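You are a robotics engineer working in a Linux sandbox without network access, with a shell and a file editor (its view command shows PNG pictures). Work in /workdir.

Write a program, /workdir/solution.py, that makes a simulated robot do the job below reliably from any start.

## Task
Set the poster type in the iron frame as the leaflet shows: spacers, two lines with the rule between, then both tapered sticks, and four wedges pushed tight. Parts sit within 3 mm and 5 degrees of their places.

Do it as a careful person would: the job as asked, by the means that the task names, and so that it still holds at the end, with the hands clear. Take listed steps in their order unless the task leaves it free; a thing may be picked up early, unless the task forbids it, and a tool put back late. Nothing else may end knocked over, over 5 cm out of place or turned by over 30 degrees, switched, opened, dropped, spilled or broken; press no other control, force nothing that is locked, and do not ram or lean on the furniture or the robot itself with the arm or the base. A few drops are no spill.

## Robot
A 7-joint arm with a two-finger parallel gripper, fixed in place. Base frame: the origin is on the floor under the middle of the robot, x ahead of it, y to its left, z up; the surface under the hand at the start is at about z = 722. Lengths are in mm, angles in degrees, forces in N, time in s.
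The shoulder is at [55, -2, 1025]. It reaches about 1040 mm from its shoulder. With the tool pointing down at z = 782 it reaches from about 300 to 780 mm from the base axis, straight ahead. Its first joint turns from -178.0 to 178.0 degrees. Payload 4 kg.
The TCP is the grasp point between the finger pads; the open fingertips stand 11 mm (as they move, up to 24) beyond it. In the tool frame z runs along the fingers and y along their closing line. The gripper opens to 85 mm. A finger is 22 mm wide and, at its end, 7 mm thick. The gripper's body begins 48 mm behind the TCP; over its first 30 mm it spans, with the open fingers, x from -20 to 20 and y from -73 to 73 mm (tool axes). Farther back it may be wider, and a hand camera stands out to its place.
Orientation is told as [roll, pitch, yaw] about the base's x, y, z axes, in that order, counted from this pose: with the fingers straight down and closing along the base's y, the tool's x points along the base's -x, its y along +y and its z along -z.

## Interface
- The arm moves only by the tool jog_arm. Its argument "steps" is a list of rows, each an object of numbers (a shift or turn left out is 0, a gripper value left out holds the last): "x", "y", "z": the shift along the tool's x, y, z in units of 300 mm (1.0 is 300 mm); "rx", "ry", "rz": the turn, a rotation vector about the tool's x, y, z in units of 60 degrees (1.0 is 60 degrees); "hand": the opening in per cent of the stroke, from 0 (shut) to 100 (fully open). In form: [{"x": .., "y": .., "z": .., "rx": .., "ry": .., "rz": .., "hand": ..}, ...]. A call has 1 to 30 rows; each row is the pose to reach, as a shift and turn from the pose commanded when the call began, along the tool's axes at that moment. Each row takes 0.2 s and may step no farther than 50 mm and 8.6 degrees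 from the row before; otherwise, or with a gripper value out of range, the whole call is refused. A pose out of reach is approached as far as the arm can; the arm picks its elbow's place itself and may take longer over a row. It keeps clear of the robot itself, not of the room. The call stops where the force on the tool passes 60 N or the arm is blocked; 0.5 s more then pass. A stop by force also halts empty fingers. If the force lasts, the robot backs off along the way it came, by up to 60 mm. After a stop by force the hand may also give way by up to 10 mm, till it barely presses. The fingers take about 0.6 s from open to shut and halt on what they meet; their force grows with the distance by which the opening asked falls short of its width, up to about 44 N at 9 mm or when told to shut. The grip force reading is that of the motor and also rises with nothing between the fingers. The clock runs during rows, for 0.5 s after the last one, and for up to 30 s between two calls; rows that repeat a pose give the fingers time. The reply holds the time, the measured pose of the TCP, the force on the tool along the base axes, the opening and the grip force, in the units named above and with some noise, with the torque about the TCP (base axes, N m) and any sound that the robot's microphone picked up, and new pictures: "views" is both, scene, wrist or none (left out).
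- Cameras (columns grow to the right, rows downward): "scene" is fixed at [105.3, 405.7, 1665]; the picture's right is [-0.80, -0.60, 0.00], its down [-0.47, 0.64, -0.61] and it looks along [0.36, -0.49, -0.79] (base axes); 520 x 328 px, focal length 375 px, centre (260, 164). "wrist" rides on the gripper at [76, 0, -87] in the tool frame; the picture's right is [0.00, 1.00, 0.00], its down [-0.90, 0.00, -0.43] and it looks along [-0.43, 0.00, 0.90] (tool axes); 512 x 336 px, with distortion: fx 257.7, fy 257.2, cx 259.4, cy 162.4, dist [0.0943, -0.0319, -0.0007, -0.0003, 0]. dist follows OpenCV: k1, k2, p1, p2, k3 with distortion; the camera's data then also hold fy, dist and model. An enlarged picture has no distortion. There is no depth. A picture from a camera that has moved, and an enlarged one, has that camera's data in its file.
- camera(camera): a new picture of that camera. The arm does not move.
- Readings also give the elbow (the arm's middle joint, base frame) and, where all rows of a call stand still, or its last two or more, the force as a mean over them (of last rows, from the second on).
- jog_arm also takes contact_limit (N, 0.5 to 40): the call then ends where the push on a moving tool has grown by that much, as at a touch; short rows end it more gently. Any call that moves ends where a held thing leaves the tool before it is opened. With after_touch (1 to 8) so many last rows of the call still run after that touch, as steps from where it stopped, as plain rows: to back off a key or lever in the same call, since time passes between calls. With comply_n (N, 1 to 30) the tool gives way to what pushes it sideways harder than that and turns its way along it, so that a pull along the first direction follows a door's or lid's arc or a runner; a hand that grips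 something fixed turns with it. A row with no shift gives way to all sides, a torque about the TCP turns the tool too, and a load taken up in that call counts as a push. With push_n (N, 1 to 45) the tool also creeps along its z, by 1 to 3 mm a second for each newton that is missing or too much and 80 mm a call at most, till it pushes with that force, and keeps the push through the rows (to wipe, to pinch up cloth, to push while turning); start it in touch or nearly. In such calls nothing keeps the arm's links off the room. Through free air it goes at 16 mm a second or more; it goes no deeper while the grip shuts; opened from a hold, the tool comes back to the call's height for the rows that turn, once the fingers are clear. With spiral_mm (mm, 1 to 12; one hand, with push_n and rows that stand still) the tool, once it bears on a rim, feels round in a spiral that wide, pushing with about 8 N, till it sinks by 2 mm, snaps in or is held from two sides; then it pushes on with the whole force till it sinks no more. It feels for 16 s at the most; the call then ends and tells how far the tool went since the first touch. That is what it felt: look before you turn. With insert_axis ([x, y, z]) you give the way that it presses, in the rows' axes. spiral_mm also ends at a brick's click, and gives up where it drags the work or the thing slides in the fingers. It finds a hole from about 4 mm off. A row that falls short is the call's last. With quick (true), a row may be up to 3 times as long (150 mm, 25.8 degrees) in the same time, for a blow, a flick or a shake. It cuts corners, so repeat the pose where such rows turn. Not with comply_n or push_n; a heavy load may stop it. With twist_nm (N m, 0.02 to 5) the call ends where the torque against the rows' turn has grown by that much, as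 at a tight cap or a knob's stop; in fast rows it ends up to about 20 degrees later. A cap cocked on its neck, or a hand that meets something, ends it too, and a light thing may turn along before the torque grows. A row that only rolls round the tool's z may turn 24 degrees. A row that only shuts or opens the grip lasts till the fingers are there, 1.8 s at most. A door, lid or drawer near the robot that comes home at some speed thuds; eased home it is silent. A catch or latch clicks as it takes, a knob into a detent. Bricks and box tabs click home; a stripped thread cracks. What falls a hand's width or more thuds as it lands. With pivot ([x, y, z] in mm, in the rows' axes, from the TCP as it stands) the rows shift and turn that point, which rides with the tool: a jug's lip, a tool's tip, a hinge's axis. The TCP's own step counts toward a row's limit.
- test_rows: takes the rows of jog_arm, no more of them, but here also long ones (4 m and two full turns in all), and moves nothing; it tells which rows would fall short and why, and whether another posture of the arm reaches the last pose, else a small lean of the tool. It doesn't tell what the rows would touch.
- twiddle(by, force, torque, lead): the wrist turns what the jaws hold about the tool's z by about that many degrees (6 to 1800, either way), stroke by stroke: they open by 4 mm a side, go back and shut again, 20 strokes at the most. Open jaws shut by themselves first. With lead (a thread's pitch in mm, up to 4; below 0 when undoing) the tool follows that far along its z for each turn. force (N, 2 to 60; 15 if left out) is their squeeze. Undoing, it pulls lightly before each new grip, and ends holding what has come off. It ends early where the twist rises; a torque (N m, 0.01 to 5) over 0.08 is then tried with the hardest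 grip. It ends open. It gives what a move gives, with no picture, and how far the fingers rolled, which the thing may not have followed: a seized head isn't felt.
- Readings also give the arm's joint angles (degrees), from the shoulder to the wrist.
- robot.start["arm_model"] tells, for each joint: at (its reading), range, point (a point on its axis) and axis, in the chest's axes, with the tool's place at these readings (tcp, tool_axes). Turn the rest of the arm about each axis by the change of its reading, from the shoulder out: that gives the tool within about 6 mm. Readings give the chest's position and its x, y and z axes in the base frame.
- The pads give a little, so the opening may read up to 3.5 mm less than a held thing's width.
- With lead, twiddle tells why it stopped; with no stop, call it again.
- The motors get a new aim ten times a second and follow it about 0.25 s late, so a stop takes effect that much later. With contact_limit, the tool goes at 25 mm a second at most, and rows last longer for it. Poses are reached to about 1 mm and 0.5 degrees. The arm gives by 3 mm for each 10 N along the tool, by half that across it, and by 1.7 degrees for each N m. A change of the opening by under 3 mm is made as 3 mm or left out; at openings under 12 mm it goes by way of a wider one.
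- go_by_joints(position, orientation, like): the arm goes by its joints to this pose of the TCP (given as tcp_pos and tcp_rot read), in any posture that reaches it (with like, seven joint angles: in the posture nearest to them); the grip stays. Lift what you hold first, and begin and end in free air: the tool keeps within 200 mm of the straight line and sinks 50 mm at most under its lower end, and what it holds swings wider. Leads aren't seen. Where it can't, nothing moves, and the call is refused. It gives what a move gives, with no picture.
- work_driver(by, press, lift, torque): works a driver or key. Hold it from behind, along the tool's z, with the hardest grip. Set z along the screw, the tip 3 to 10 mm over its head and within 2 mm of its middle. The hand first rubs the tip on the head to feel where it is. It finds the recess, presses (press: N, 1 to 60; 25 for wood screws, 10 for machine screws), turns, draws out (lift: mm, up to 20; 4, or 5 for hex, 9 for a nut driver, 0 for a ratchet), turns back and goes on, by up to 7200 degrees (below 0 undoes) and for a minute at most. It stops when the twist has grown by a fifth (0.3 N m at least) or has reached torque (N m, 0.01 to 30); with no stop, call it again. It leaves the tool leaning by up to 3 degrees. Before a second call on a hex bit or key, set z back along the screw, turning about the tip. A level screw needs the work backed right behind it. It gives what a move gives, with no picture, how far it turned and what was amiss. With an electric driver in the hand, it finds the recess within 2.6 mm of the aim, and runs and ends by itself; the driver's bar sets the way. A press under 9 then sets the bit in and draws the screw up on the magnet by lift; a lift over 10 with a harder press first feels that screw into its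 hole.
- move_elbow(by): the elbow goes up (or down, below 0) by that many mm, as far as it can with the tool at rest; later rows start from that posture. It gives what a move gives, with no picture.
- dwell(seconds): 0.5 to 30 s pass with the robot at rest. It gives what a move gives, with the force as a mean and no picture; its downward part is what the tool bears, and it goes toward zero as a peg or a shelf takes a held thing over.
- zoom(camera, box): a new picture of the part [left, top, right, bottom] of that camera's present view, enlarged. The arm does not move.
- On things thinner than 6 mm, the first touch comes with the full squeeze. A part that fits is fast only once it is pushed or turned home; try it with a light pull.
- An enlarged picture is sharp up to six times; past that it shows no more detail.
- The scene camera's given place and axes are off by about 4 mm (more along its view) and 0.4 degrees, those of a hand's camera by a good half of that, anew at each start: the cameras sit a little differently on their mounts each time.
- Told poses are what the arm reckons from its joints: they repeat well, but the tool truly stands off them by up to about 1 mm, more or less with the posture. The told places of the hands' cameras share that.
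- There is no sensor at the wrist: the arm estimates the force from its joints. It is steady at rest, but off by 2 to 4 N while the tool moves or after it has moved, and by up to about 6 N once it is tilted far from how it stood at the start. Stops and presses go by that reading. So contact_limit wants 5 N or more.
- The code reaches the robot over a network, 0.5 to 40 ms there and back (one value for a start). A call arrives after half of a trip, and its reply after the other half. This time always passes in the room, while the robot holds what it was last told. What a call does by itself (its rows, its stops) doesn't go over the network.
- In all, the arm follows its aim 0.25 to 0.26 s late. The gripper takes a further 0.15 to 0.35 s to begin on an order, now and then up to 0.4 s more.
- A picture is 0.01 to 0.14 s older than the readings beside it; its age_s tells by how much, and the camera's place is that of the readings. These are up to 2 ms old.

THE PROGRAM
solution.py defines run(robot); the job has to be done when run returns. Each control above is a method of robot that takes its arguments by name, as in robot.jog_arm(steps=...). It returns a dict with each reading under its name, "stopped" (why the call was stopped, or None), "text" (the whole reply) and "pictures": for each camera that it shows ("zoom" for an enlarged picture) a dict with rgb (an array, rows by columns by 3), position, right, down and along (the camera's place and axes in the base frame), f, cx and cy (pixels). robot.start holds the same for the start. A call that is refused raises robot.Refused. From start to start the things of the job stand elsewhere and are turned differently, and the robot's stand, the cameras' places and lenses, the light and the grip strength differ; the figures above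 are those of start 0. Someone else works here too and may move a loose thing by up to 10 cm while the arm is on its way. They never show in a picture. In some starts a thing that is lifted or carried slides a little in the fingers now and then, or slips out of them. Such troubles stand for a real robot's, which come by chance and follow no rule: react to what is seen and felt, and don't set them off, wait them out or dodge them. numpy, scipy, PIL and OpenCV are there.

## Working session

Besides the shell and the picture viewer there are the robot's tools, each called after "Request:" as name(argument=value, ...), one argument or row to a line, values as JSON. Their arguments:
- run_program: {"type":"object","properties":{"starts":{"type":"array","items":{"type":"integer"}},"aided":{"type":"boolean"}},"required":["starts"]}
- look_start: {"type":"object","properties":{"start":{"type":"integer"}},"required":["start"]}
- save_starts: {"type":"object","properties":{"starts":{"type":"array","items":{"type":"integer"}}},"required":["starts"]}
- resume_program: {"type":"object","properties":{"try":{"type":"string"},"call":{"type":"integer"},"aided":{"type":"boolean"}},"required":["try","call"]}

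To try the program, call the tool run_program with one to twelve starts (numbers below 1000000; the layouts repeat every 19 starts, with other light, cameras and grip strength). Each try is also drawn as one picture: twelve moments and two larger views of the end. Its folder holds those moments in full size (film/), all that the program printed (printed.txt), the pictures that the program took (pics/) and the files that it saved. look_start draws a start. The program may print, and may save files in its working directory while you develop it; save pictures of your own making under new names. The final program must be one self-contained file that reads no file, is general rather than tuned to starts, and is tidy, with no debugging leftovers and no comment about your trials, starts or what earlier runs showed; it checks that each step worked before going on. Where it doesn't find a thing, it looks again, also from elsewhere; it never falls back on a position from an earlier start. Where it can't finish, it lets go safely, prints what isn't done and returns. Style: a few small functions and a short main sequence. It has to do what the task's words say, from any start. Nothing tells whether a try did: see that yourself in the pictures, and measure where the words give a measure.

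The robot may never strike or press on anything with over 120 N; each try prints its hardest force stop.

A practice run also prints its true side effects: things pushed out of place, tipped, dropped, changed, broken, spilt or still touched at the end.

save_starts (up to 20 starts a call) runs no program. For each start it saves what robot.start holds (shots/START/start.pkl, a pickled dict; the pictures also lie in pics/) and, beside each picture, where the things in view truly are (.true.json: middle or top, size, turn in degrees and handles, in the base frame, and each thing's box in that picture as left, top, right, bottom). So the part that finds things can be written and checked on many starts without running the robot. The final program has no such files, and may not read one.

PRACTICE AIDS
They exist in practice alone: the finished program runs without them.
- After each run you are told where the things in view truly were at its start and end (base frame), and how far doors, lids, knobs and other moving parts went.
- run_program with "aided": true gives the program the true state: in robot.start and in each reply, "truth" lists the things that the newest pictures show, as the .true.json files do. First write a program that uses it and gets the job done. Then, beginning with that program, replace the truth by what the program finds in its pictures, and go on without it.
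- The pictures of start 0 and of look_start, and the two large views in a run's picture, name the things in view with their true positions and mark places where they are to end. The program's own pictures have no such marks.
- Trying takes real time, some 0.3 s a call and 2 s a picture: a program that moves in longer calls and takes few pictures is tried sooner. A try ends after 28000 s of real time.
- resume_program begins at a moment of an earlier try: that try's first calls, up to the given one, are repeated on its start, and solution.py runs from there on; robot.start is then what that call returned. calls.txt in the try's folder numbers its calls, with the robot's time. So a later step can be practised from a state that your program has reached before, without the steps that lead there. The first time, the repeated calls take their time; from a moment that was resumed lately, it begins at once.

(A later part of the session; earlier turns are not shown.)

```bash
cd /workdir && cat src/g_job.py
```

```text
# ---------------------------------------------------------------- finding things

STONE_HEIGHT = 24
TABLE = 1140, 600
SEARCH_ORDER = ['stick', 'wide wedge', 'narrow wedge', '&', 'N', 'K', 'C', 'A', 'Y', 'L', 'I',
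                'long spacer', 'rule', 'short spacer']


@dataclass(eq=False)
class Part:
    kind: str
    place: np.ndarray
    sure: bool = True  # nothing has happened to it since it was measured

    def stands(self):
        return self.sure and tilt(self.place) < 4


class Shop:
    """The arm, and what is known of the things on the table."""

    def __init__(self, robot):
        self.arm = Arm(robot)
        self.frame = self.leaflet = None
        self.loose = []     # the parts that are still to be set
        self.placed = {}    # index of the slot: pose
        self.seen = {}      # index of the slot: whether the part showed there in the last picture
        self.scores = {}
        self.load = None    # the grip in which a part is held
        self.tried = []     # the hand's poses in grips that failed, and the parts' poses where they were set aside

    def repeats(self, place):
        return sum(alike(place, other) for other in self.tried)

    def on_table(self, x=0, y=0, yaw=0):
        return self.frame @ pose(x, y, -STONE_HEIGHT, yaw)

    def fixtures(self):
        return ([(STONE, self.on_table()), (LEAFLET, self.leaflet)] + [(wall, self.frame) for wall in WALLS]
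                + [(SHAPES[SLOTS[index].kind], place) for index, place in self.placed.items()])

    def obstacles(self, but=()):
        return self.fixtures() + [(SHAPES[part.kind], part.place) for part in self.loose if part not in but]

    def ground(self, near, part):
        return Ground(pose(*near[:2, 3], self.on_table()[2, 3]), self.obstacles(but=[part]))

    def raised(self, hand):
        """The pose at the height where the hand and its load pass over all the parts."""
        tops = [apply(part.place, SHAPES[part.kind].corners)[:, 2].max() for part in self.loose if not part.stands()]
        hang = 38
        if self.load:
            hang = max(hang, hand[2, 3] - apply(hand @ self.load.held, SHAPES[self.load.slot.kind].corners)[:, 2].min())
        return shifted(hand, UP * (max(tops + [self.frame[2, 3] + 23]) + 11 + hang - hand[2, 3]))


def find_frame(arm):
    """The frame's rough pose: found by the scene camera, confirmed by the hand's."""
    floor = pose(300, 0, 722 + STONE_HEIGHT)
    for aside in (None, -60, 110):
        if aside is not None:
            arm.unwind(pose(*arm.shoulder, aside) @ pose(380, 0, 30, 180))
        score, frame = match([arm.look('scene')], FRAME, floor, (1200, 1400), 5.0)[0]
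        if score < 0.55:
            continue
        if frame[:3, 1] @ (frame[:3, 3] - arm.shoulder) < 0:
            frame = frame @ pose(yaw=180)
        arm.unwind(frame @ pose(0, -20, 280, 270))
        score, frame = match([arm.look()], FRAME, frame, (120, 120), 1.5, range(-8, 9))[0]
        if score > 0.6:
            return frame
    raise Mishap('the frame was not found')


def feel_floor(arm, frame):
    arm.glide(frame @ pose(0, 0, tip(0) + 14, 270), 0)
    if not arm.feel(shifted(arm.hand, -24 * UP)):
        raise Mishap("the frame's floor was not felt")
    return shifted(frame, UP * (arm.hand[2, 3] - tip(0) - frame[2, 3]))


def rivets_in(picture, frame, doubt):
    """(picture, rivet, where it seems to be) for each rivet that shows."""
    fits = [(rivet, *fit(picture, RIVET, pose(*point), (doubt, doubt)))
            for rivet, point in enumerate(apply(frame, RIVETS)) if picture.worth(point) > 0.1]
    return [(picture, rivet, place[:3, 3]) for rivet, score, place in fits if score > 0.5]


def measure_frame(shop):
    """Finds the frame exactly, and the hand camera's true mount with it, from the rivets seen from three sides."""
    arm = shop.arm
    frame = feel_floor(arm, find_frame(arm))
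    pictures = []
    for yaw, side in ((180, 113), (270, 91), (360, 113)):
        for back, height in ((30 + side, 84), (30 - side, 84), (55 - side, 220)):
            arm.glide(frame @ pose(yaw=yaw) @ pose(back, 0, height), 85)
            pictures.append(arm.look())
    for doubt in (10, 4):
        sightings = [sighting for picture in pictures for sighting in rivets_in(picture, frame, doubt)]
        arm.mount, frame, error = calibrate(sightings, arm.mount, frame)
        for picture in pictures:
            picture.place = picture.hand @ arm.mount
    if len(sightings) < 12 or error > 1:
        raise Mishap("the frame's rivets were not measured")
    shop.frame = frame


def recognise(pictures, kind, centre, size, taken=(), count=1):
    """(score, pose) of the things of a kind that seem to stand within `size` around `centre`."""
    shape, found = SHAPES[kind], []
    length = np.ptp(shape.outline)
    for likeness, place in match(pictures, shape, centre, size, count=count, taken=taken):
        picture = max(pictures, key=lambda p: p.worth(apply(place, shape.corners)).mean())
        turns = (0, 180) if kind == 'N' else (0,)
        doubt = (2 + length / 20, 4, 0, 250 / length)
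        contrast, place = max((fit(picture, shape, place @ pose(yaw=turn), doubt) for turn in turns), key=lambda f: f[0])
        found.append((likeness + contrast, place))
    return [(score, place) for score, place in found if score > (1.2 if len(kind) == 1 else 0.9)]


def sweep(shop, side):
    """Pictures of the whole table, looking toward the right (side 0) or the left (side 1)."""
    arm, pictures = shop.arm, []
    for x in np.linspace(-470, 370, 7)[::1 - 2 * side]:
        arm.glide(arm.leaned(shop.frame @ pose(x, 20 - 50 * side, 250, 180 * side)), 85)
        pictures.append(arm.look())
    return pictures


def sightings(sweeps, kind, centre, size, taken, count):
    """Up to `count` poses where things of a kind stand, the best first."""
    places = []
    found = [sighting for pictures in sweeps for sighting in recognise(pictures, kind, centre, size, taken, count + 1)]
    for _, place in sorted(found, key=lambda sighting: -sighting[0]):
        if clearance(place[None, :3, 3], taken + [(SHAPES[kind], other) for other in places]) > 6:
            places.append(place)
    return places[:count]


def patches(pictures, kind, centre, taken):
    """The places on the table that look most like a part's colour and are not a known thing."""
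    points, colours, seen = top_view(pictures, centre @ pose(z=20), TABLE, 4)
    like = SOLIDS[kind].likeness(colours) * seen
    like = cv2.GaussianBlur(like, (0, 0), 2) - cv2.GaussianBlur(like, (0, 0), 8)
    like[clearance(points, taken) < 10] = 0
    for _ in range(2):
        point = points[np.unravel_index(like.argmax(), like.shape)]
        like[np.linalg.norm(points - point, axis=-1) < 50] = 0
        yield pose(*point)


def trace(shop, sweeps, part):
    """Looks for a part that is no longer as it was: near where it was last, and anywhere on the table."""
    pictures, table = sweeps[0] + sweeps[1], shop.on_table(-40, 40)
    taken = shop.obstacles(but=[other for other in shop.loose if not other.sure])
    similar = [thing for thing in taken if thing[0] is LEAFLET or thing[0].channel == SHAPES[part.kind].channel]
    hints = [*sightings(sweeps, part.kind, table, TABLE, taken, 1), *patches(pictures, part.kind, table, similar)]
    found = [search(pictures, part.kind, place, doubt, shop.ground(place, part))
             for place, doubt in [(part.place, 45)] + [(place, 10) for place in hints]]
    score, place = max(found, key=lambda sighting: sighting[0])
    if score > 0.15:
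        part.place = place


def survey(shop):
    """Finds all that is not yet placed. The table is seen from two sides, as things may glare from one."""
    sweeps = sweep(shop, 0), sweep(shop, 1)
    score, leaflet = match(sweeps[0] + sweeps[1], LEAFLET, shop.on_table(0, 200), (400, 160))[0]
    if score > 0.6:
        shop.leaflet = leaflet
    if shop.leaflet is None:
        raise Mishap('the leaflet was not found')
    for part in shop.loose:
        places = part.stands() and sightings(sweeps, part.kind, part.place, (40, 40), shop.obstacles(but=[part]), 1)
        part.place, part.sure = places[0] if places else part.place, bool(places)
    wanted = Counter(slot.kind for index, slot in enumerate(SLOTS) if index not in shop.placed)
    wanted -= Counter(part.kind for part in shop.loose)
    for kind in sorted(wanted, key=SEARCH_ORDER.index):
        places = sightings(sweeps, kind, shop.on_table(-40, 40), TABLE, shop.obstacles(), wanted[kind])
        shop.loose += [Part(kind, place) for place in places]
    for part in shop.loose:
        if not part.sure:
            trace(shop, sweeps, part)


# ---------------------------------------------------------------- taking parts

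def leaflet_room(shop, path, balls=HAND_BALLS):
    return (clearance(apply(np.array(path), balls[:, :3]), [(LEAFLET, shop.leaflet)]) - balls[:, 3]).min()


def in_front(shop, hand):
    """The pose drawn back to in front of the leaflet, with the same twist."""
    point = hand[:3, 3] - shop.frame[:3, 1] * max(0, between(shop.frame, hand)[1, 3] - 10)
    return pose(*point, shop.arm.bearing(point) - shop.arm.bearing(hand[:3, 3])) @ shifted(hand, -hand[:3, 3])


def travel(shop, target, opening=None):
    """Goes over the things to the target, round the leaflet where it is in the way."""
    arm = shop.arm
    balls = np.r_[HAND_BALLS, [[-60, 0, -20, 30], [60, 0, -20, 30]]]
    leave, enter = in_front(shop, arm.hand), in_front(shop, target)
    for route in ([target], [leave, target], [enter, target], [leave, enter, target]):
        path = [hand for start, end in zip([arm.hand] + route, route) for hand in arm.line(start, end, 20)]
        if leaflet_room(shop, path, balls) > 15:
            break
    lift = max(shop.raised(hand)[2, 3] - hand[2, 3] for hand in path)
    if lift > 8:
        route = [shifted(stop, lift * UP) for stop in [arm.hand] + route] + [target]
    for stop in route:
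        arm.glide(stop, opening)


def look_round(shop, point):
    """Close pictures of a place from three sides."""
    arm, pictures = shop.arm, []
    for twist in sorted((60, 180, 300), reverse=arm.twist(arm.hand) > 180):
        view = shifted(shop.raised(pose(*point, arm.bearing(point) + twist) @ pose(20, 100)), 35 * UP)
        for back in range(0, 250, 25):
            hand = arm.leaned(shifted(view, -back * shop.frame[:3, 1]))
            if arm.reaches(hand) and leaflet_room(shop, [hand]) > 20:
                travel(shop, hand, 85)
                pictures.append(arm.look())
                break
    return pictures


def examine(shop, part):
    """Measures from close by how a part lies."""
    pictures = look_round(shop, apply(part.place, SHAPES[part.kind].corners).mean(0))
    if len(pictures) < 2:
        raise Mishap('it cannot be seen from close by')
    score, place = search(pictures, part.kind, part.place, 10, shop.ground(part.place, part))
    if score < 0.2:
        raise Mishap('it was not found')
    part.place, part.sure = place, True


@dataclass
class Grip:
    slot: Slot
    hand: np.ndarray
    held: np.ndarray  # the part's pose in the hand
    width: float
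    opening: float
    rest: np.ndarray  # the part's pose over a spot of the table, if it is set down from this grip
    final: bool       # the part can go from this grip into its slot


def width_at(shape, tips):
    """The width of a part between fingertips that stand at a pose in its axes."""
    if abs(tips[1, 1]) < 0.5:
        return np.ptp(shape.corners @ tips[:3, 1])
    return 2 * np.interp(tips[0, 3] - 11, *shape.outline[[3, 2]].T)


def hover(shop, hand):
    """The raised pose from which the hand comes down along its fingers."""
    return shop.raised(hand @ pose(z=max(35, (shop.frame[2, 3] + 72 - hand[2, 3]) / hand[2, 2])))


def flips(kind):
    return (0, 180) if kind in STRIPS + ('I',) else (0,)


def resting(kind, turn):
    """A part's pose with its middle over the origin and a face flat at height 0, once it is turned."""
    turn = SOLIDS[kind].flat(turn[None])[0]
    corners = apply(turn, SHAPES[kind].corners)
    return shifted(turn, -np.r_[corners[:, :2].mean(0), corners[:, 2].min()])


def turns_left(kind, rest):
    """The quarter turns that it takes to stand a part up. A long one is too long to grip by its ends: it goes by one."""
    x, _, z = rest[2, :3].round()
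    if z > 0:
        return 0
    if SOLIDS[kind].size[0] > 60:
        return 1 if x > 0 or x < 0 and kind in STRIPS else 2
    return 1 if z == 0 else 2


def final_grips(shop, slot):
    """(cost, fingertips' pose in the part's axes, rest) for the grips from which a part can go into its slot."""
    for flip, turn in itertools.product(flips(slot.kind), (0, 180)):
        twist = shop.arm.twist(shop.frame @ slot.entry @ slot.grip @ pose(yaw=turn))
        if 12 < twist < 348:
            yield abs(twist - 180) / 60, pose(yaw=flip) @ slot.grip @ pose(yaw=turn), pose()


def plain_grips(kind, rest):
    """The same for the grips, closing along y, that set a part down again on the side that it lies on."""
    length, _, height = np.ptp(apply(rest, SHAPES[kind].corners), axis=0)
    for x in (0, -30, 30) if length > 60 else (0,):
        yield 26 + abs(x) / 4, np.linalg.inv(rest) @ pose(x, 0, max(height - 8, height * 0.7)), rest
        for pitch in range(-50, 51, 5):
            low = max(min(4, height / 4) + 11 * abs(np.sin(np.radians(pitch))), height / 2 - 8)
            yield 20 + abs(pitch) / 3 + abs(x) / 4, np.linalg.inv(rest) @ pose(x, 0, low, 0, pitch), rest


def turning_grips(kind, rest):
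    """The same for the slanting grips that set it down a quarter turn on, slanting the other way."""
    length, _, height = np.ptp(apply(rest, SHAPES[kind].corners), axis=0)
    for side, pitch in itertools.product((-1, 1), (45,) if max(length, height) > 60 else (35, 45, 55)):
        sine, cosine = np.sin(np.radians(pitch)), np.cos(np.radians(pitch))
        x = max(min(4, length / 4) + 11 * cosine - length / 2, -8)
        z = max(min(4, height / 4) + 11 * sine, height / 2 - 8)
        tips, end = np.linalg.inv(rest) @ pose(side * x, 0, z, 0, side * pitch), resting(kind, pose(pitch=-90 * side) @ rest)
        if (apply(end @ tips @ pose(z=20), HAND_BALLS[:, :3])[:, 2] - HAND_BALLS[:, 3]).min() > 19:
            yield 35 + abs(pitch - 45) / 3, tips, end


@cache
def other_grips(kind, turn, flat):
    """The grips for a part that lies about as one of the quarter turns leaves it; only a flat one is turned."""
    rest = resting(kind, QUARTER_TURNS[turn])
    grips = [*plain_grips(kind, rest), *(turning_grips(kind, rest) if flat else ())]
    return [(cost + 100 * turns_left(kind, end), tips, end, False) for cost, tips, end in grips]


def grip_choices(shop, slot, place):
    """(cost, fingertips' pose in the part's axes, rest, final) for the ways to take a part; the cheapest first."""
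    choices = [(*grip, True) for grip in final_grips(shop, slot)] if tilt(place) < 4 else []
< truncated lines 325-409 >
...n shop.load is not None and shop.arm.width > shop.load.width - 5


def check_hold(shop):
    """Measures whether and how far the part has slid in the fingers. Strips and wedges show that less clearly."""
    arm, held, kind = shop.arm, shop.load.held, shop.load.slot.kind
    if not holds(shop):
        raise Mishap('it slipped out')
    picture, place = arm.look(), arm.hand @ held
    still = fit(picture, SHAPES[kind], place, (0.7, 0.7, 0.7, 0.7))[0]
    score, slid = fit(picture, SHAPES[kind], shifted(place, -4 * UP), (*(7, 1, 6) @ abs(held[:3, :3]), 1.5))
    if apart(slid, place) > 2 and score > still + (0.08 if kind in STRIPS or 'wedge' in kind else 0):
        shop.load.held = between(arm.hand, slid)
    return still, score, numbers(between(arm.hand, slid)) - numbers(held)


def check_ridge(shop):
    """The rule's shiny ridge shows as streaks along its top; without them, the rule is held upside down."""
    grip, picture = shop.load, shop.arm.look()
    place = shop.arm.hand @ grip.held
    x, y = np.meshgrid(np.arange(25, 70, 3) * np.sign(between(place, picture.place)[0, 3]), np.linspace(-2, 2, 9))
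    colours = logs(picture.colours(apply(place, np.dstack([x, y, 0 * x + 22]))))
    if np.linalg.norm(colours.std(0), axis=-1).mean() < 0.08:
        grip.rest, grip.final = resting('rule', pose(roll=180)), False
        grip.held = grip.held @ grip.rest
    return np.linalg.norm(colours.std(0), axis=-1).mean()


def let_go(shop, spare):
    arm = shop.arm
    arm.fingers(shop.load.width + spare)
    shop.load = None
    arm.glide(shop.raised(arm.hand), step=20)


def free_spots(shop):
    """Poses of the held part and of the hand for setting it down; first those where it can be taken on from."""
    arm, grip, obstacles, options = shop.arm, shop.load, shop.obstacles(), []
    body = np.r_[apply(np.linalg.inv(SOLIDS[grip.slot.kind].foot), SOLIDS[grip.slot.kind].points),
                 apply(np.linalg.inv(grip.held), finger_points(grip.width + 14))]
    for x, y, yaw in itertools.product(range(-460, 461, 30), range(-190, 91, 30), range(0, 360, 30)):
        place = shop.on_table(x, y, yaw) @ grip.rest
        hand = place @ np.linalg.inv(grip.held)
        if np.linalg.norm(place[:2, 3] - arm.shoulder[:2]) < 660 and arm.reaches(hand) and arm.reaches(shop.raised(hand)):
            points = apply(place, body)
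            gap = min(clearance(points, obstacles).min(), apply(np.linalg.inv(shop.frame), points)[:, 1].min() + 250)
            if gap > 6:
                cost = apart(hand, arm.hand) / 20 + abs(arm.twist(hand) - 180) / 20 + 25 * shop.repeats(place)
                options.append((cost - min(gap, 35), place, hand))
    for limit in (max(9, 100 * turns_left(grip.slot.kind, grip.rest) - 50), np.inf):
        for _, place, hand in sorted(options, key=lambda option: option[0]):
            later, part = copy(shop), Part(grip.slot.kind, place)
            later.load, later.loose = None, shop.loose + [part]
            if hand_room(shop, hand, obstacles) > 5 and choose_grip(later, grip.slot, part, limit)[1]:
                yield place, hand


def put_aside(shop):
    """Sets the part down on a free spot nearby."""
    arm, grip, blocked = shop.arm, shop.load, []
    for place, hand in free_spots(shop):
        if any(apart(place, other) < 100 for other in blocked):
            continue
        travel(shop, shop.raised(hand))
        arm.arrive(shifted(hand, 30 * UP))
        if not arm.feel(shifted(hand, -1 * UP)) or arm.hand[2, 3] < hand[2, 3] + 15:
            if not holds(shop):
                raise Mishap('it slipped out')
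            on_end = np.ptp(apply(place, SHAPES[grip.slot.kind].corners)[:, 2]) > 60
            shop.loose.append(Part(grip.slot.kind, place, on_end or tilt(grip.hand) + tilt(hand) < 4))
            shop.tried.append(place)
            return let_go(shop, 14)
        blocked.append(place)
        arm.glide(shop.raised(hand), step=20)
    raise Mishap('there was no free spot to set it down')


# ---------------------------------------------------------------- setting parts

def level(place):
    return pose(*numbers(place)[:4])


def let_down(shop, slot):
    """Lowers the part at its entry till it hangs just over the floor, or over the frame's wall if it is a wedge."""
    arm, grip, entry = shop.arm, shop.load, shop.frame @ slot.entry
    grip.held = min((grip.held @ pose(yaw=flip) for flip in flips(slot.kind)), key=lambda held: (
        np.linalg.norm(np.linalg.inv(held)[:2, 3] - slot.grip[:2, 3]) > 3, abs(arm.twist(entry @ np.linalg.inv(held)) - 180)))
    travel(shop, shop.raised(level(entry @ np.linalg.inv(grip.held))))
    check_hold(shop)
    height, highest = (13.5, 17.5) if 'wedge' in slot.kind else (2.5, 6)
    for nudge in (0, 2, -2, 4, -4):
        hand = level(entry @ np.linalg.inv(grip.held)) @ pose(nudge)
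        arm.arrive(shifted(hand, 28 * UP))
        if not arm.feel(shifted(hand, height * UP)):
            return
        if arm.hand[2, 3] < hand[2, 3] + highest:
            return arm.glide(shifted(arm.hand, 2.5 * UP))
    raise Mishap('it met something on its way down')


def put_in(shop, slot):
    """Sets the part into the frame beside its neighbour; gives its pose there."""
    arm, axes = shop.arm, shop.frame[:3, :3]
    floor = (shop.frame @ slot.entry @ np.linalg.inv(shop.load.held))[2, 3]
    let_down(shop, slot)
    if slot.touch is not None:
        arm.feel(shifted(arm.hand, 14 * axes @ slot.touch))
    if arm.feel(shifted(arm.hand, (floor - 0.5 - arm.hand[2, 3]) * UP)) and (arm.hand @ shop.load.held)[2, 3] > shop.frame[2, 3] + 6:
        raise Mishap('it did not reach the floor')
    if 'wedge' in slot.kind:
        missing = (shop.frame @ slot.home - arm.hand @ shop.load.held)[:3, 3] @ axes @ slot.push
        arm.feel(shifted(arm.hand, missing * axes @ (slot.push - 0.17 * slot.touch)))
    if not holds(shop):
        raise Mishap('it slipped out')
    place = level(arm.hand @ shop.load.held)
    place[2, 3] = shop.frame[2, 3]
    let_go(shop, 4.5)
    return place


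def rear(kind, place, ahead):
    """How far behind its middle a part meets the shut fingers."""
    points = np.array(rim(SHAPES[kind].outline, 0, 1))[:, :3] @ place[:3, :3].T
    return -(points @ ahead)[abs(points @ np.cross(UP, ahead)) < 7].min()


def front(arm, ahead):
    """Where the edge of the shut fingertips stands along the way ahead."""
    return apply(arm.hand, [[0, 0, 3 - tip(0)]])[0] @ ahead + 11


def reach_down(shop, tips, width, opening):
    """Lowers the fingers so that their tips stand at a pose once they are shut to `width`."""
    arm = shop.arm
    hand = min((tips @ pose(0, 0, tip(width), turn) for turn in (0, 180)), key=lambda hand: abs(arm.twist(hand) - 180))
    travel(shop, shop.raised(hand), opening)
    arm.arrive(shifted(hand, (shop.frame[2, 3] + 26 - tips[2, 3]) * UP))
    if arm.feel(hand):
        raise Mishap('the fingers found no room')
    arm.settle(hand)


def push(shop, index, way):
    """Pushes a part with the edge of the shut fingers till it is stopped, and notes where that was."""
    arm, slot, place = shop.arm, SLOTS[index], shop.placed[index]
    ahead, home = shop.frame[:3, :3] @ way, shop.frame @ slot.home
    goal = home[:3, 3] @ ahead - rear(slot.kind, home, ahead)
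    start = place[:3, 3] - (rear(slot.kind, place, ahead) + 13.5) * ahead + (slot.tips if way is slot.push else 13.5) * UP
    reach_down(shop, pose(*start, np.degrees(np.arctan2(ahead[1], ahead[0]))), 0, 0)
    arm.feel(shifted(arm.hand, (goal - front(arm, ahead) + 14) * ahead))
    offset = (place - home)[:3, 3]
    shop.placed[index] = shifted(home, offset + (front(arm, ahead) - goal - offset @ ahead) * ahead)
    arm.follow([shifted(arm.hand, -2.5 * ahead)] * 2)
    arm.glide(shop.raised(arm.hand), step=20)


def inspect(shop, view=pose(0, 15, 170, 270), indices=None):
    """Measures the parts in the frame anew; strips only along their length, as they are felt across it."""
    travel(shop, shop.frame @ view, 85)
    picture = shop.arm.look()
    for index in indices or shop.placed:
        kind, place = SLOTS[index].kind, shop.placed[index]
        near = fit(picture, SHAPES[kind], place, (3,) if kind in STRIPS else (3, 3, 0, 3))
        far = fit(picture, SHAPES[kind], place, (12, 12, 0, 12)) if near[0] < 0.4 and kind not in STRIPS else near
        score, found = far if far[0] > near[0] + 0.2 else near
        shop.seen[index] = score > 0.2
        shop.placed[index] = found if shop.seen[index] else place
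        shop.scores[index] = score
    return picture


def miss(shop, index):
    """The shift from a part to its place, in the frame's axes."""
    return (SLOTS[index].home - between(shop.frame, shop.placed[index]))[:3, 3]


def seat(shop, index):
    """Pushes a part home till it is seen to be there; one that stays out counts as loose again."""
    slot = SLOTS[index]
    ways = [way for way in (slot.push, slot.touch) if way is not None]
    for _ in range(4):
        way = max(ways, key=lambda way: miss(shop, index) @ way)
        if miss(shop, index) @ way < 1.5:
            return
        push(shop, index, way)
        inspect(shop)
    if np.linalg.norm(miss(shop, index)) > 3:
        shop.loose.append(Part(slot.kind, shop.placed.pop(index), False))
        raise Mishap('it does not go home')


def fetch(shop, slot):
    """Takes a part, and sets it down and takes it again till it is held so that it can go into its slot."""
    for _ in range(9):
        fallen = any(part.kind == slot.kind and not part.stands() for part in shop.loose)
        take(shop, slot)
        if slot.kind == 'rule' and fallen and shop.load.final and holds(shop):
            check_ridge(shop)
        if shop.load.final:
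            return
        put_aside(shop)
    raise Mishap('it could not be stood up')


def set_part(shop, index):
    slot = SLOTS[index]
    if index not in shop.placed:
        fetch(shop, slot)
        shop.placed[index] = put_in(shop, slot)
    if 'wedge' in slot.kind:
        inspect(shop)
    else:
        seat(shop, index)


# ---------------------------------------------------------------- locking up

# A lock is tight where its wedges and its stick have gone against each other past the leaflet's places, where they
# only just touch. Each goes half of that way, so that all stay within their places' tolerance.
BITE = 1.5


def bites(shop, lock):
    """How far the stick, the narrow wedge and the wide wedge have gone past their places."""
    corner, side, *parts = lock
    picture = inspect(shop, corner @ pose(65, side * 25, 110), parts)
    shop.placed[parts[0]] = fit(picture, STICK_END, shop.placed[parts[0]], (4,))[1]
    return np.array([miss(shop, index) @ corner[:3, 0] for index in parts]) * [-1, 1, 1]


def pinch(shop, corner, side):
    """Pushes the narrow wedge tight with one finger while the other keeps the stick from sliding along with it."""
    arm, width = shop.arm, 62.4 - 2 * BITE
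    reach_down(shop, shop.frame @ corner @ pose(33.5, side * 34.3, 13.2, 90), width, width + 16)
    for opening in width - 3.2 * np.arange(1, 6):
        arm.follow([arm.hand], opening)
        if arm.width < width + 0.7:
            break
    arm.fingers(width + 9)
    arm.glide(shop.raised(arm.hand), step=20)


def drive(shop, index):
    """Takes a wedge by its ends and pushes it on, a little harder each time, till it is as far in as it may go."""
    arm, slot = shop.arm, SLOTS[index]
    ahead = shop.frame[:3, :3] @ slot.push
    goal = (shop.frame @ slot.home @ slot.grip)[:3, 3] @ ahead + BITE
    reach_down(shop, shifted(shop.frame @ slot.home, -(miss(shop, index) @ slot.push) * ahead) @ slot.grip, 42, 52)
    arm.fingers(0)
    for gain in (1, 1.5, 2, 2, 2):
        missing = goal - apply(arm.hand, [[0, 0, 3 - tip(42)]])[0] @ ahead
        if abs(missing) < 0.4 or abs(np.dot(arm.reply['wrist_force'], ahead)) > 25:
            break
        arm.follow([shifted(arm.hand, np.clip(gain * missing, -4, 4) * ahead)] * 2)
    arm.fingers(52)
    arm.glide(shop.raised(arm.hand), step=20)


def tighten(shop, lock, least):
    """Works on a lock where it needs it; tells whether it was tight already."""
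    corner, side, _, narrow_slot, wide_slot = lock
    stick, narrow, wide = bites(shop, lock)
    if narrow > 2.4:
        drive(shop, narrow_slot)
    elif stick + narrow < least or stick < -0.5:
        pinch(shop, corner, side)
    elif stick + wide < least or wide > 2.4:
        drive(shop, wide_slot)
    else:
        return True
    return False


def lock_up(shop):
    """Tightens the two locks in turn, as each slackens the other."""
    for least in np.linspace(2.2, 0.8, 10):
        if all([tighten(shop, lock, least) for lock in LOCKS]):
            return
    raise Mishap('the wedges do not stay tight')


# ---------------------------------------------------------------- the job

def free_hand(shop):
    """Lifts the hand and sets down what it still holds; notes where it lost a part."""
    arm, grip = shop.arm, shop.load
    if grip and not holds(shop):
        lost = pose(*(arm.hand @ grip.held)[:2, 3], shop.frame[2, 3] + 50)
        shop.loose.append(Part(grip.slot.kind, lost, False))
        shop.load = None
    if shop.frame is None:
        return arm.glide(shifted(arm.hand, max(0, 900 - arm.hand[2, 3]) * UP), step=20)
    arm.glide(shifted(arm.hand, max(0, shop.raised(arm.hand)[2, 3] - arm.hand[2, 3]) * UP), step=20)
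    if shop.load:
        put_aside(shop)


def insist(shop, name, step, *arguments):
    """Does a step; after a mishap, frees the hand, looks over the table and tries again."""
    for attempt in range(7):
        try:
            if attempt:
                free_hand(shop)
            if attempt and shop.leaflet is not None:
                inspect(shop)
                survey(shop)
            return step(shop, *arguments)
        except (Mishap, shop.arm.robot.Refused) as mishap:
            print(f'{name}: {mishap}')
    raise Mishap(f'gave up on the {name}')


def faults(shop):
    """What is not as the leaflet shows, by the last measurements."""
    for index, slot in enumerate(SLOTS):
        if index not in shop.placed:
            yield f'the {slot.kind} is not set'
        elif not shop.seen.get(index):
            yield f'the {slot.kind} is not seen in its place'
        elif np.linalg.norm(miss(shop, index)) > 3 or abs(heading(between(shop.frame @ slot.home, shop.placed[index]))) > 5:
            yield f'the {slot.kind} is out of its place'


def run(robot):
    shop = Shop(robot)
    try:
        insist(shop, 'frame', measure_frame)
        insist(shop, 'table', survey)
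        for index, slot in enumerate(SLOTS):
            insist(shop, slot.kind, set_part, index)
        insist(shop, 'locks', lock_up)
        inspect(shop, indices=range(11))
    except Mishap as mishap:
        print(mishap)
        with suppress(Mishap, robot.Refused):
            free_hand(shop)
    print('; '.join(faults(shop)) or 'done')
```

```bash
cd /workdir && sed -n 320,412p src/g_job.py; cat src/e_arm.py
```

```text
def grip_choices(shop, slot, place):
    """(cost, fingertips' pose in the part's axes, rest, final) for the ways to take a part; the cheapest first."""
    choices = [(*grip, True) for grip in final_grips(shop, slot)] if tilt(place) < 4 else []
    for turn in np.flatnonzero(QUARTER_TURNS[:, 2, :3] @ place[2, :3] > 0.5):
        choices += other_grips(slot.kind, turn, SOLIDS[slot.kind].slope(place) < 6)
    return sorted(choices, key=lambda choice: choice[0])


def hand_room(shop, hand, obstacles):
    """The least distance of the hand's body from the things and the table, and on its way there from the leaflet."""
    balls, above = apply(hand, HAND_BALLS[:, :3]), shop.raised(hand)
    gaps = np.minimum(clearance(balls, obstacles), balls[:, 2] - shop.on_table()[2, 3] - 12) - HAND_BALLS[:, 3]
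    return min(gaps.min(), leaflet_room(shop, [hover(shop, hand)] + shop.arm.line(above, in_front(shop, above), 20)))


def choose_grip(shop, slot, part, limit=np.inf):
    """The cost and the best grip for a part; None for the grip if there is none that costs less than the limit."""
    arm, obstacles, best = shop.arm, shop.obstacles(but=[part]), (limit, None)
    for cost, tips, rest, final in grip_choices(shop, slot, part.place):
        if cost > best[0]:
            break
        width = width_at(SHAPES[slot.kind], tips)
        centred = part.place @ tips @ pose(z=tip(min(width, 85)))
        if width > 60 or tilt(centred) > 58 or not arm.reaches(centred):
            continue
        if not (arm.reaches(hover(shop, centred)) and arm.reaches(shop.raised(centred))):
            continue
        for extra, spare, aside in ((0, 14, 0), (3, 7, 0), (12, 32, -13), (12, 32, 13)):
            hand = centred @ pose(0, aside)
            fingers = apply(hand, np.concatenate([finger_points(width + share * spare) for share in (0, 0.5, 1)]))
            gap = min(clearance(fingers, obstacles).min(), 3 * (fingers[:, 2].min() - shop.on_table()[2, 3]))
            room = hand_room(shop, hand, obstacles)
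            total = (cost + extra + abs(arm.twist(hand) - 180) / 60 + 12 * max(0, 3 - gap) + 4 * max(0, 12 - room)
                     + 25 * shop.repeats(hand))
            if total < best[0] and gap > -4 and room > -5:
                best = total, Grip(slot, hand, between(centred, part.place), width, width + spare, rest, final)
    return best


def approach(shop, slot, part):
    """Goes over a part and measures it from close by; gives the grip for it."""
    measured, seen_from = not part.stands(), None
    if not part.sure:
        examine(shop, part)
    for _ in range(4):
        grip = choose_grip(shop, slot, part)[1]
        if grip is None:
            break
        above = hover(shop, grip.hand)
        if seen_from is not None and alike(seen_from, above):
            return grip
        travel(shop, above, 85)
        if measured:
            return grip
        found = recognise([shop.arm.look()], part.kind, part.place, (50, 50))
        if not found:
            break
        part.place, seen_from = found[0][1], above
    part.sure = False
    raise Mishap('it was not found where it can be taken')


def take(shop, slot):
    """Lifts a part for the slot; one that has fallen comes first."""
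    parts = [part for part in shop.loose if part.kind == slot.kind]
    if not parts:
        raise Mishap('it was not found')
    part = min(parts, key=lambda part: (part.stands(), choose_grip(shop, slot, part)[0]))
    arm, grip = shop.arm, approach(shop, slot, part)
    part.sure = False
    shop.tried.append(grip.hand)
    arm.arrive(grip.hand @ pose(z=24 / grip.hand[2, 2]), grip.opening)
    if arm.feel(grip.hand) and apart(arm.hand, grip.hand) > 3:
        raise Mishap('a finger met something')
    arm.fingers(0)
    if not (3 < arm.width and -6 < arm.width - grip.width < (2 if grip.final else 5)):
        arm.fingers(grip.opening)
        raise Mishap('the grip missed')
    grip.held[[0, 2], 3] += between(arm.hand, grip.hand)[[0, 2], 3]
    grip.width = grip.width if grip.final else arm.width + 2
    shop.tried.pop()
    shop.loose.remove(part)
    shop.load = grip
    arm.glide(shop.raised(arm.hand), step=20)


def holds(shop):
    return shop.load is not None and shop.arm.width > shop.load.width - 5


def check_hold(shop):

# ---------------------------------------------------------------- the arm

class Mishap(Exception):
    """A step did not work."""


TOOL = np.diag([-1.0, 1, -1, 1])
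UPPER_ARM, FOREARM, WRIST = 421, 314, 309.5
HAND_BALLS = np.array([[0, -48, 55, 28], [0, 48, 55, 28], [0, 0, 110, 48], [0, 0, 170, 48], [0, 0, 240, 52],
                       [0, 0, 310, 58], [-88, 0, 100, 28], [-55, -25, 165, 28], [-55, 25, 165, 28], [48, 0, 115, 28]])


def tip(opening):
    """How far the fingertips stand beyond the TCP."""
    return 11 + 57.15 * (np.sqrt(1 - (opening / 114.3 - 0.1028) ** 2) - 0.767)


def finger_points(opening):
    return np.array([[x, side * (opening / 2 + share * thick), up - tip(opening)]
                     for x in np.linspace(-11, 11, 5) for side in (-1, 1) for share in (0, 0.5, 1)
                     for up, thick in ((0, 7), (7, 11), (12, 12.5), (24, 12.5), (36, 16))])


class Arm:
    def __init__(self, robot):
        self.robot = robot
        self.shoulder = robot.start['chest position'] + np.multiply(robot.start['arm_model']['point'][0], [1, 1, 0])
        self.note(robot.start)
        self.mount = between(self.hand, told_place(robot.start['pictures']['wrist']))

    def note(self, reply):
        self.reply, self.width = reply, reply['width']
        self.hand = pose(*reply['tcp_pos'], *reply['tcp_rot'][::-1])

    def bearing(self, point):
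        return np.degrees(np.arctan2(point[1] - self.shoulder[1], point[0] - self.shoulder[0]))

    def twist(self, hand):
        """The hand's yaw against the arm; the last joint's stop lies at 0 and 360."""
        return (heading(hand) - self.bearing(hand[:3, 3])) % 360

    def reaches(self, hand):
        wrist = hand[:3, 3] + WRIST * hand[:3, 2] - self.shoulder
        span, spare = np.linalg.norm(wrist), 10 + tilt(hand)
        if not (span < 726 and np.hypot(*wrist[:2]) > 235 and spare < self.twist(hand) < 360 - spare):
            return False
        sag = np.degrees(np.arccos((FOREARM ** 2 + span ** 2 - UPPER_ARM ** 2) / (2 * FOREARM * span)) - np.arcsin(wrist[2] / span))
        along, aside, up = hand[:3, 2] @ pose(yaw=self.bearing(wrist + self.shoulder), pitch=sag)[:3, :3]
        return along < 0.35 and up > 0.6 * abs(aside)  # the wrist bends down from the forearm, and not too far

    def leaned(self, hand):
        """The pose, leaned outward as far as it takes to be in reach."""
        bearing = self.bearing(hand[:3, 3])
        for angle in range(0, 45, 5):
            result = pose(*hand[:3, 3], bearing, -angle) @ pose(yaw=heading(hand) - bearing)
            if np.linalg.norm(result[:3, 3] + WRIST * result[:3, 2] - self.shoulder) < 715:
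                break
        return result

    def follow(self, path, opening=None, **options):
        """Runs through the poses; tells whether the call was stopped."""
        rows = []
        for place in path:
            step = between(self.hand @ TOOL, place @ TOOL)
            values = np.r_[step[:3, 3] / 300, Rotation.from_matrix(step[:3, :3]).as_rotvec(degrees=True) / 60]
            rows.append(dict(zip(('x', 'y', 'z', 'rx', 'ry', 'rz'), values.tolist())))
            if opening is not None:
                rows[-1]['hand'] = float(np.clip(opening / 0.85, 0, 100))
        self.note(self.robot.jog_arm(steps=rows, **options))
        return bool(self.reply['stopped'])

    def line(self, start, target, step):
        """Poses on a straight line to the target that keep the last joint off its stop."""
        first, last = [np.r_[hand[:3, 3], self.twist(hand), lean(hand)[:2]] for hand in (start, target)]
        count = int(max(np.linalg.norm((last - first)[:3]) / step, 1) + 0.999)
        while True:
            rows = np.linspace(first, last, count + 1)
            rows[:, 3] += np.degrees(np.unwrap(np.radians(self.bearing(rows.T))))
            if np.linalg.norm(np.diff(rows[:, 3:], axis=0), axis=1).max() < 7.5:
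                break
            count += 1
        path = poses(rows[1:] * [1, 1, 1, 1, 0, 0])
        path[:, :3, :3] = Rotation.from_rotvec(np.c_[rows[1:, 4:], np.zeros(count)], True).as_matrix() @ path[:, :3, :3]
        return list(path)

    def glide(self, target, opening=None, step=40):
        """Moves through free air, in stages between which the elbow is kept up."""
        for _ in range(12):
            if abs(self.reply['joint angles'][2]) > 30:
                self.note(self.robot.move_elbow(by=200))
            path = self.line(self.hand, target, step)
            if self.follow(path[:12] if len(path) > 14 else path + [target] * 2, opening):
                raise Mishap(self.reply['stopped'])
            if len(path) <= 14 and np.linalg.norm(self.hand[:3, 3] - target[:3, 3]) < 6:
                return
        raise Mishap('the arm fell short')

    def settle(self, target):
        """Takes out what a long move has left over."""
        if np.linalg.norm(self.hand[:3, 3] - target[:3, 3]) > 0.4:
            self.follow([target] * 2)

    def arrive(self, target, opening=None):
        self.glide(target, opening)
        self.settle(target)

    def feel(self, target, force=6):
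        """Moves slowly until the target or a touch; tells whether it touched."""
        step = max(3, np.linalg.norm(self.hand[:3, 3] - target[:3, 3]) / 26)
        return self.follow(self.line(self.hand, target, step) + [target] * 2, contact_limit=force)

    def fingers(self, opening):
        self.follow([self.hand] * 3, opening)

    def unwind(self, target):
        """Goes to a high pose by the joints, ending with the elbow up."""
        like = [self.bearing(target[:3, 3]), 20, 0, 90, 0, 70, self.twist(target) - 180]
        self.note(self.robot.go_by_joints(position=target[:3, 3].tolist(), orientation=numbers(target)[:2:-1].tolist(),
                                          like=[float(angle) for angle in like]))
        self.fingers(85)

    def look(self, camera='wrist'):
        data = self.robot.camera(camera=camera)['pictures'][camera]
        return Picture(data, self.hand, self.mount) if camera == 'wrist' else Picture(data)
```

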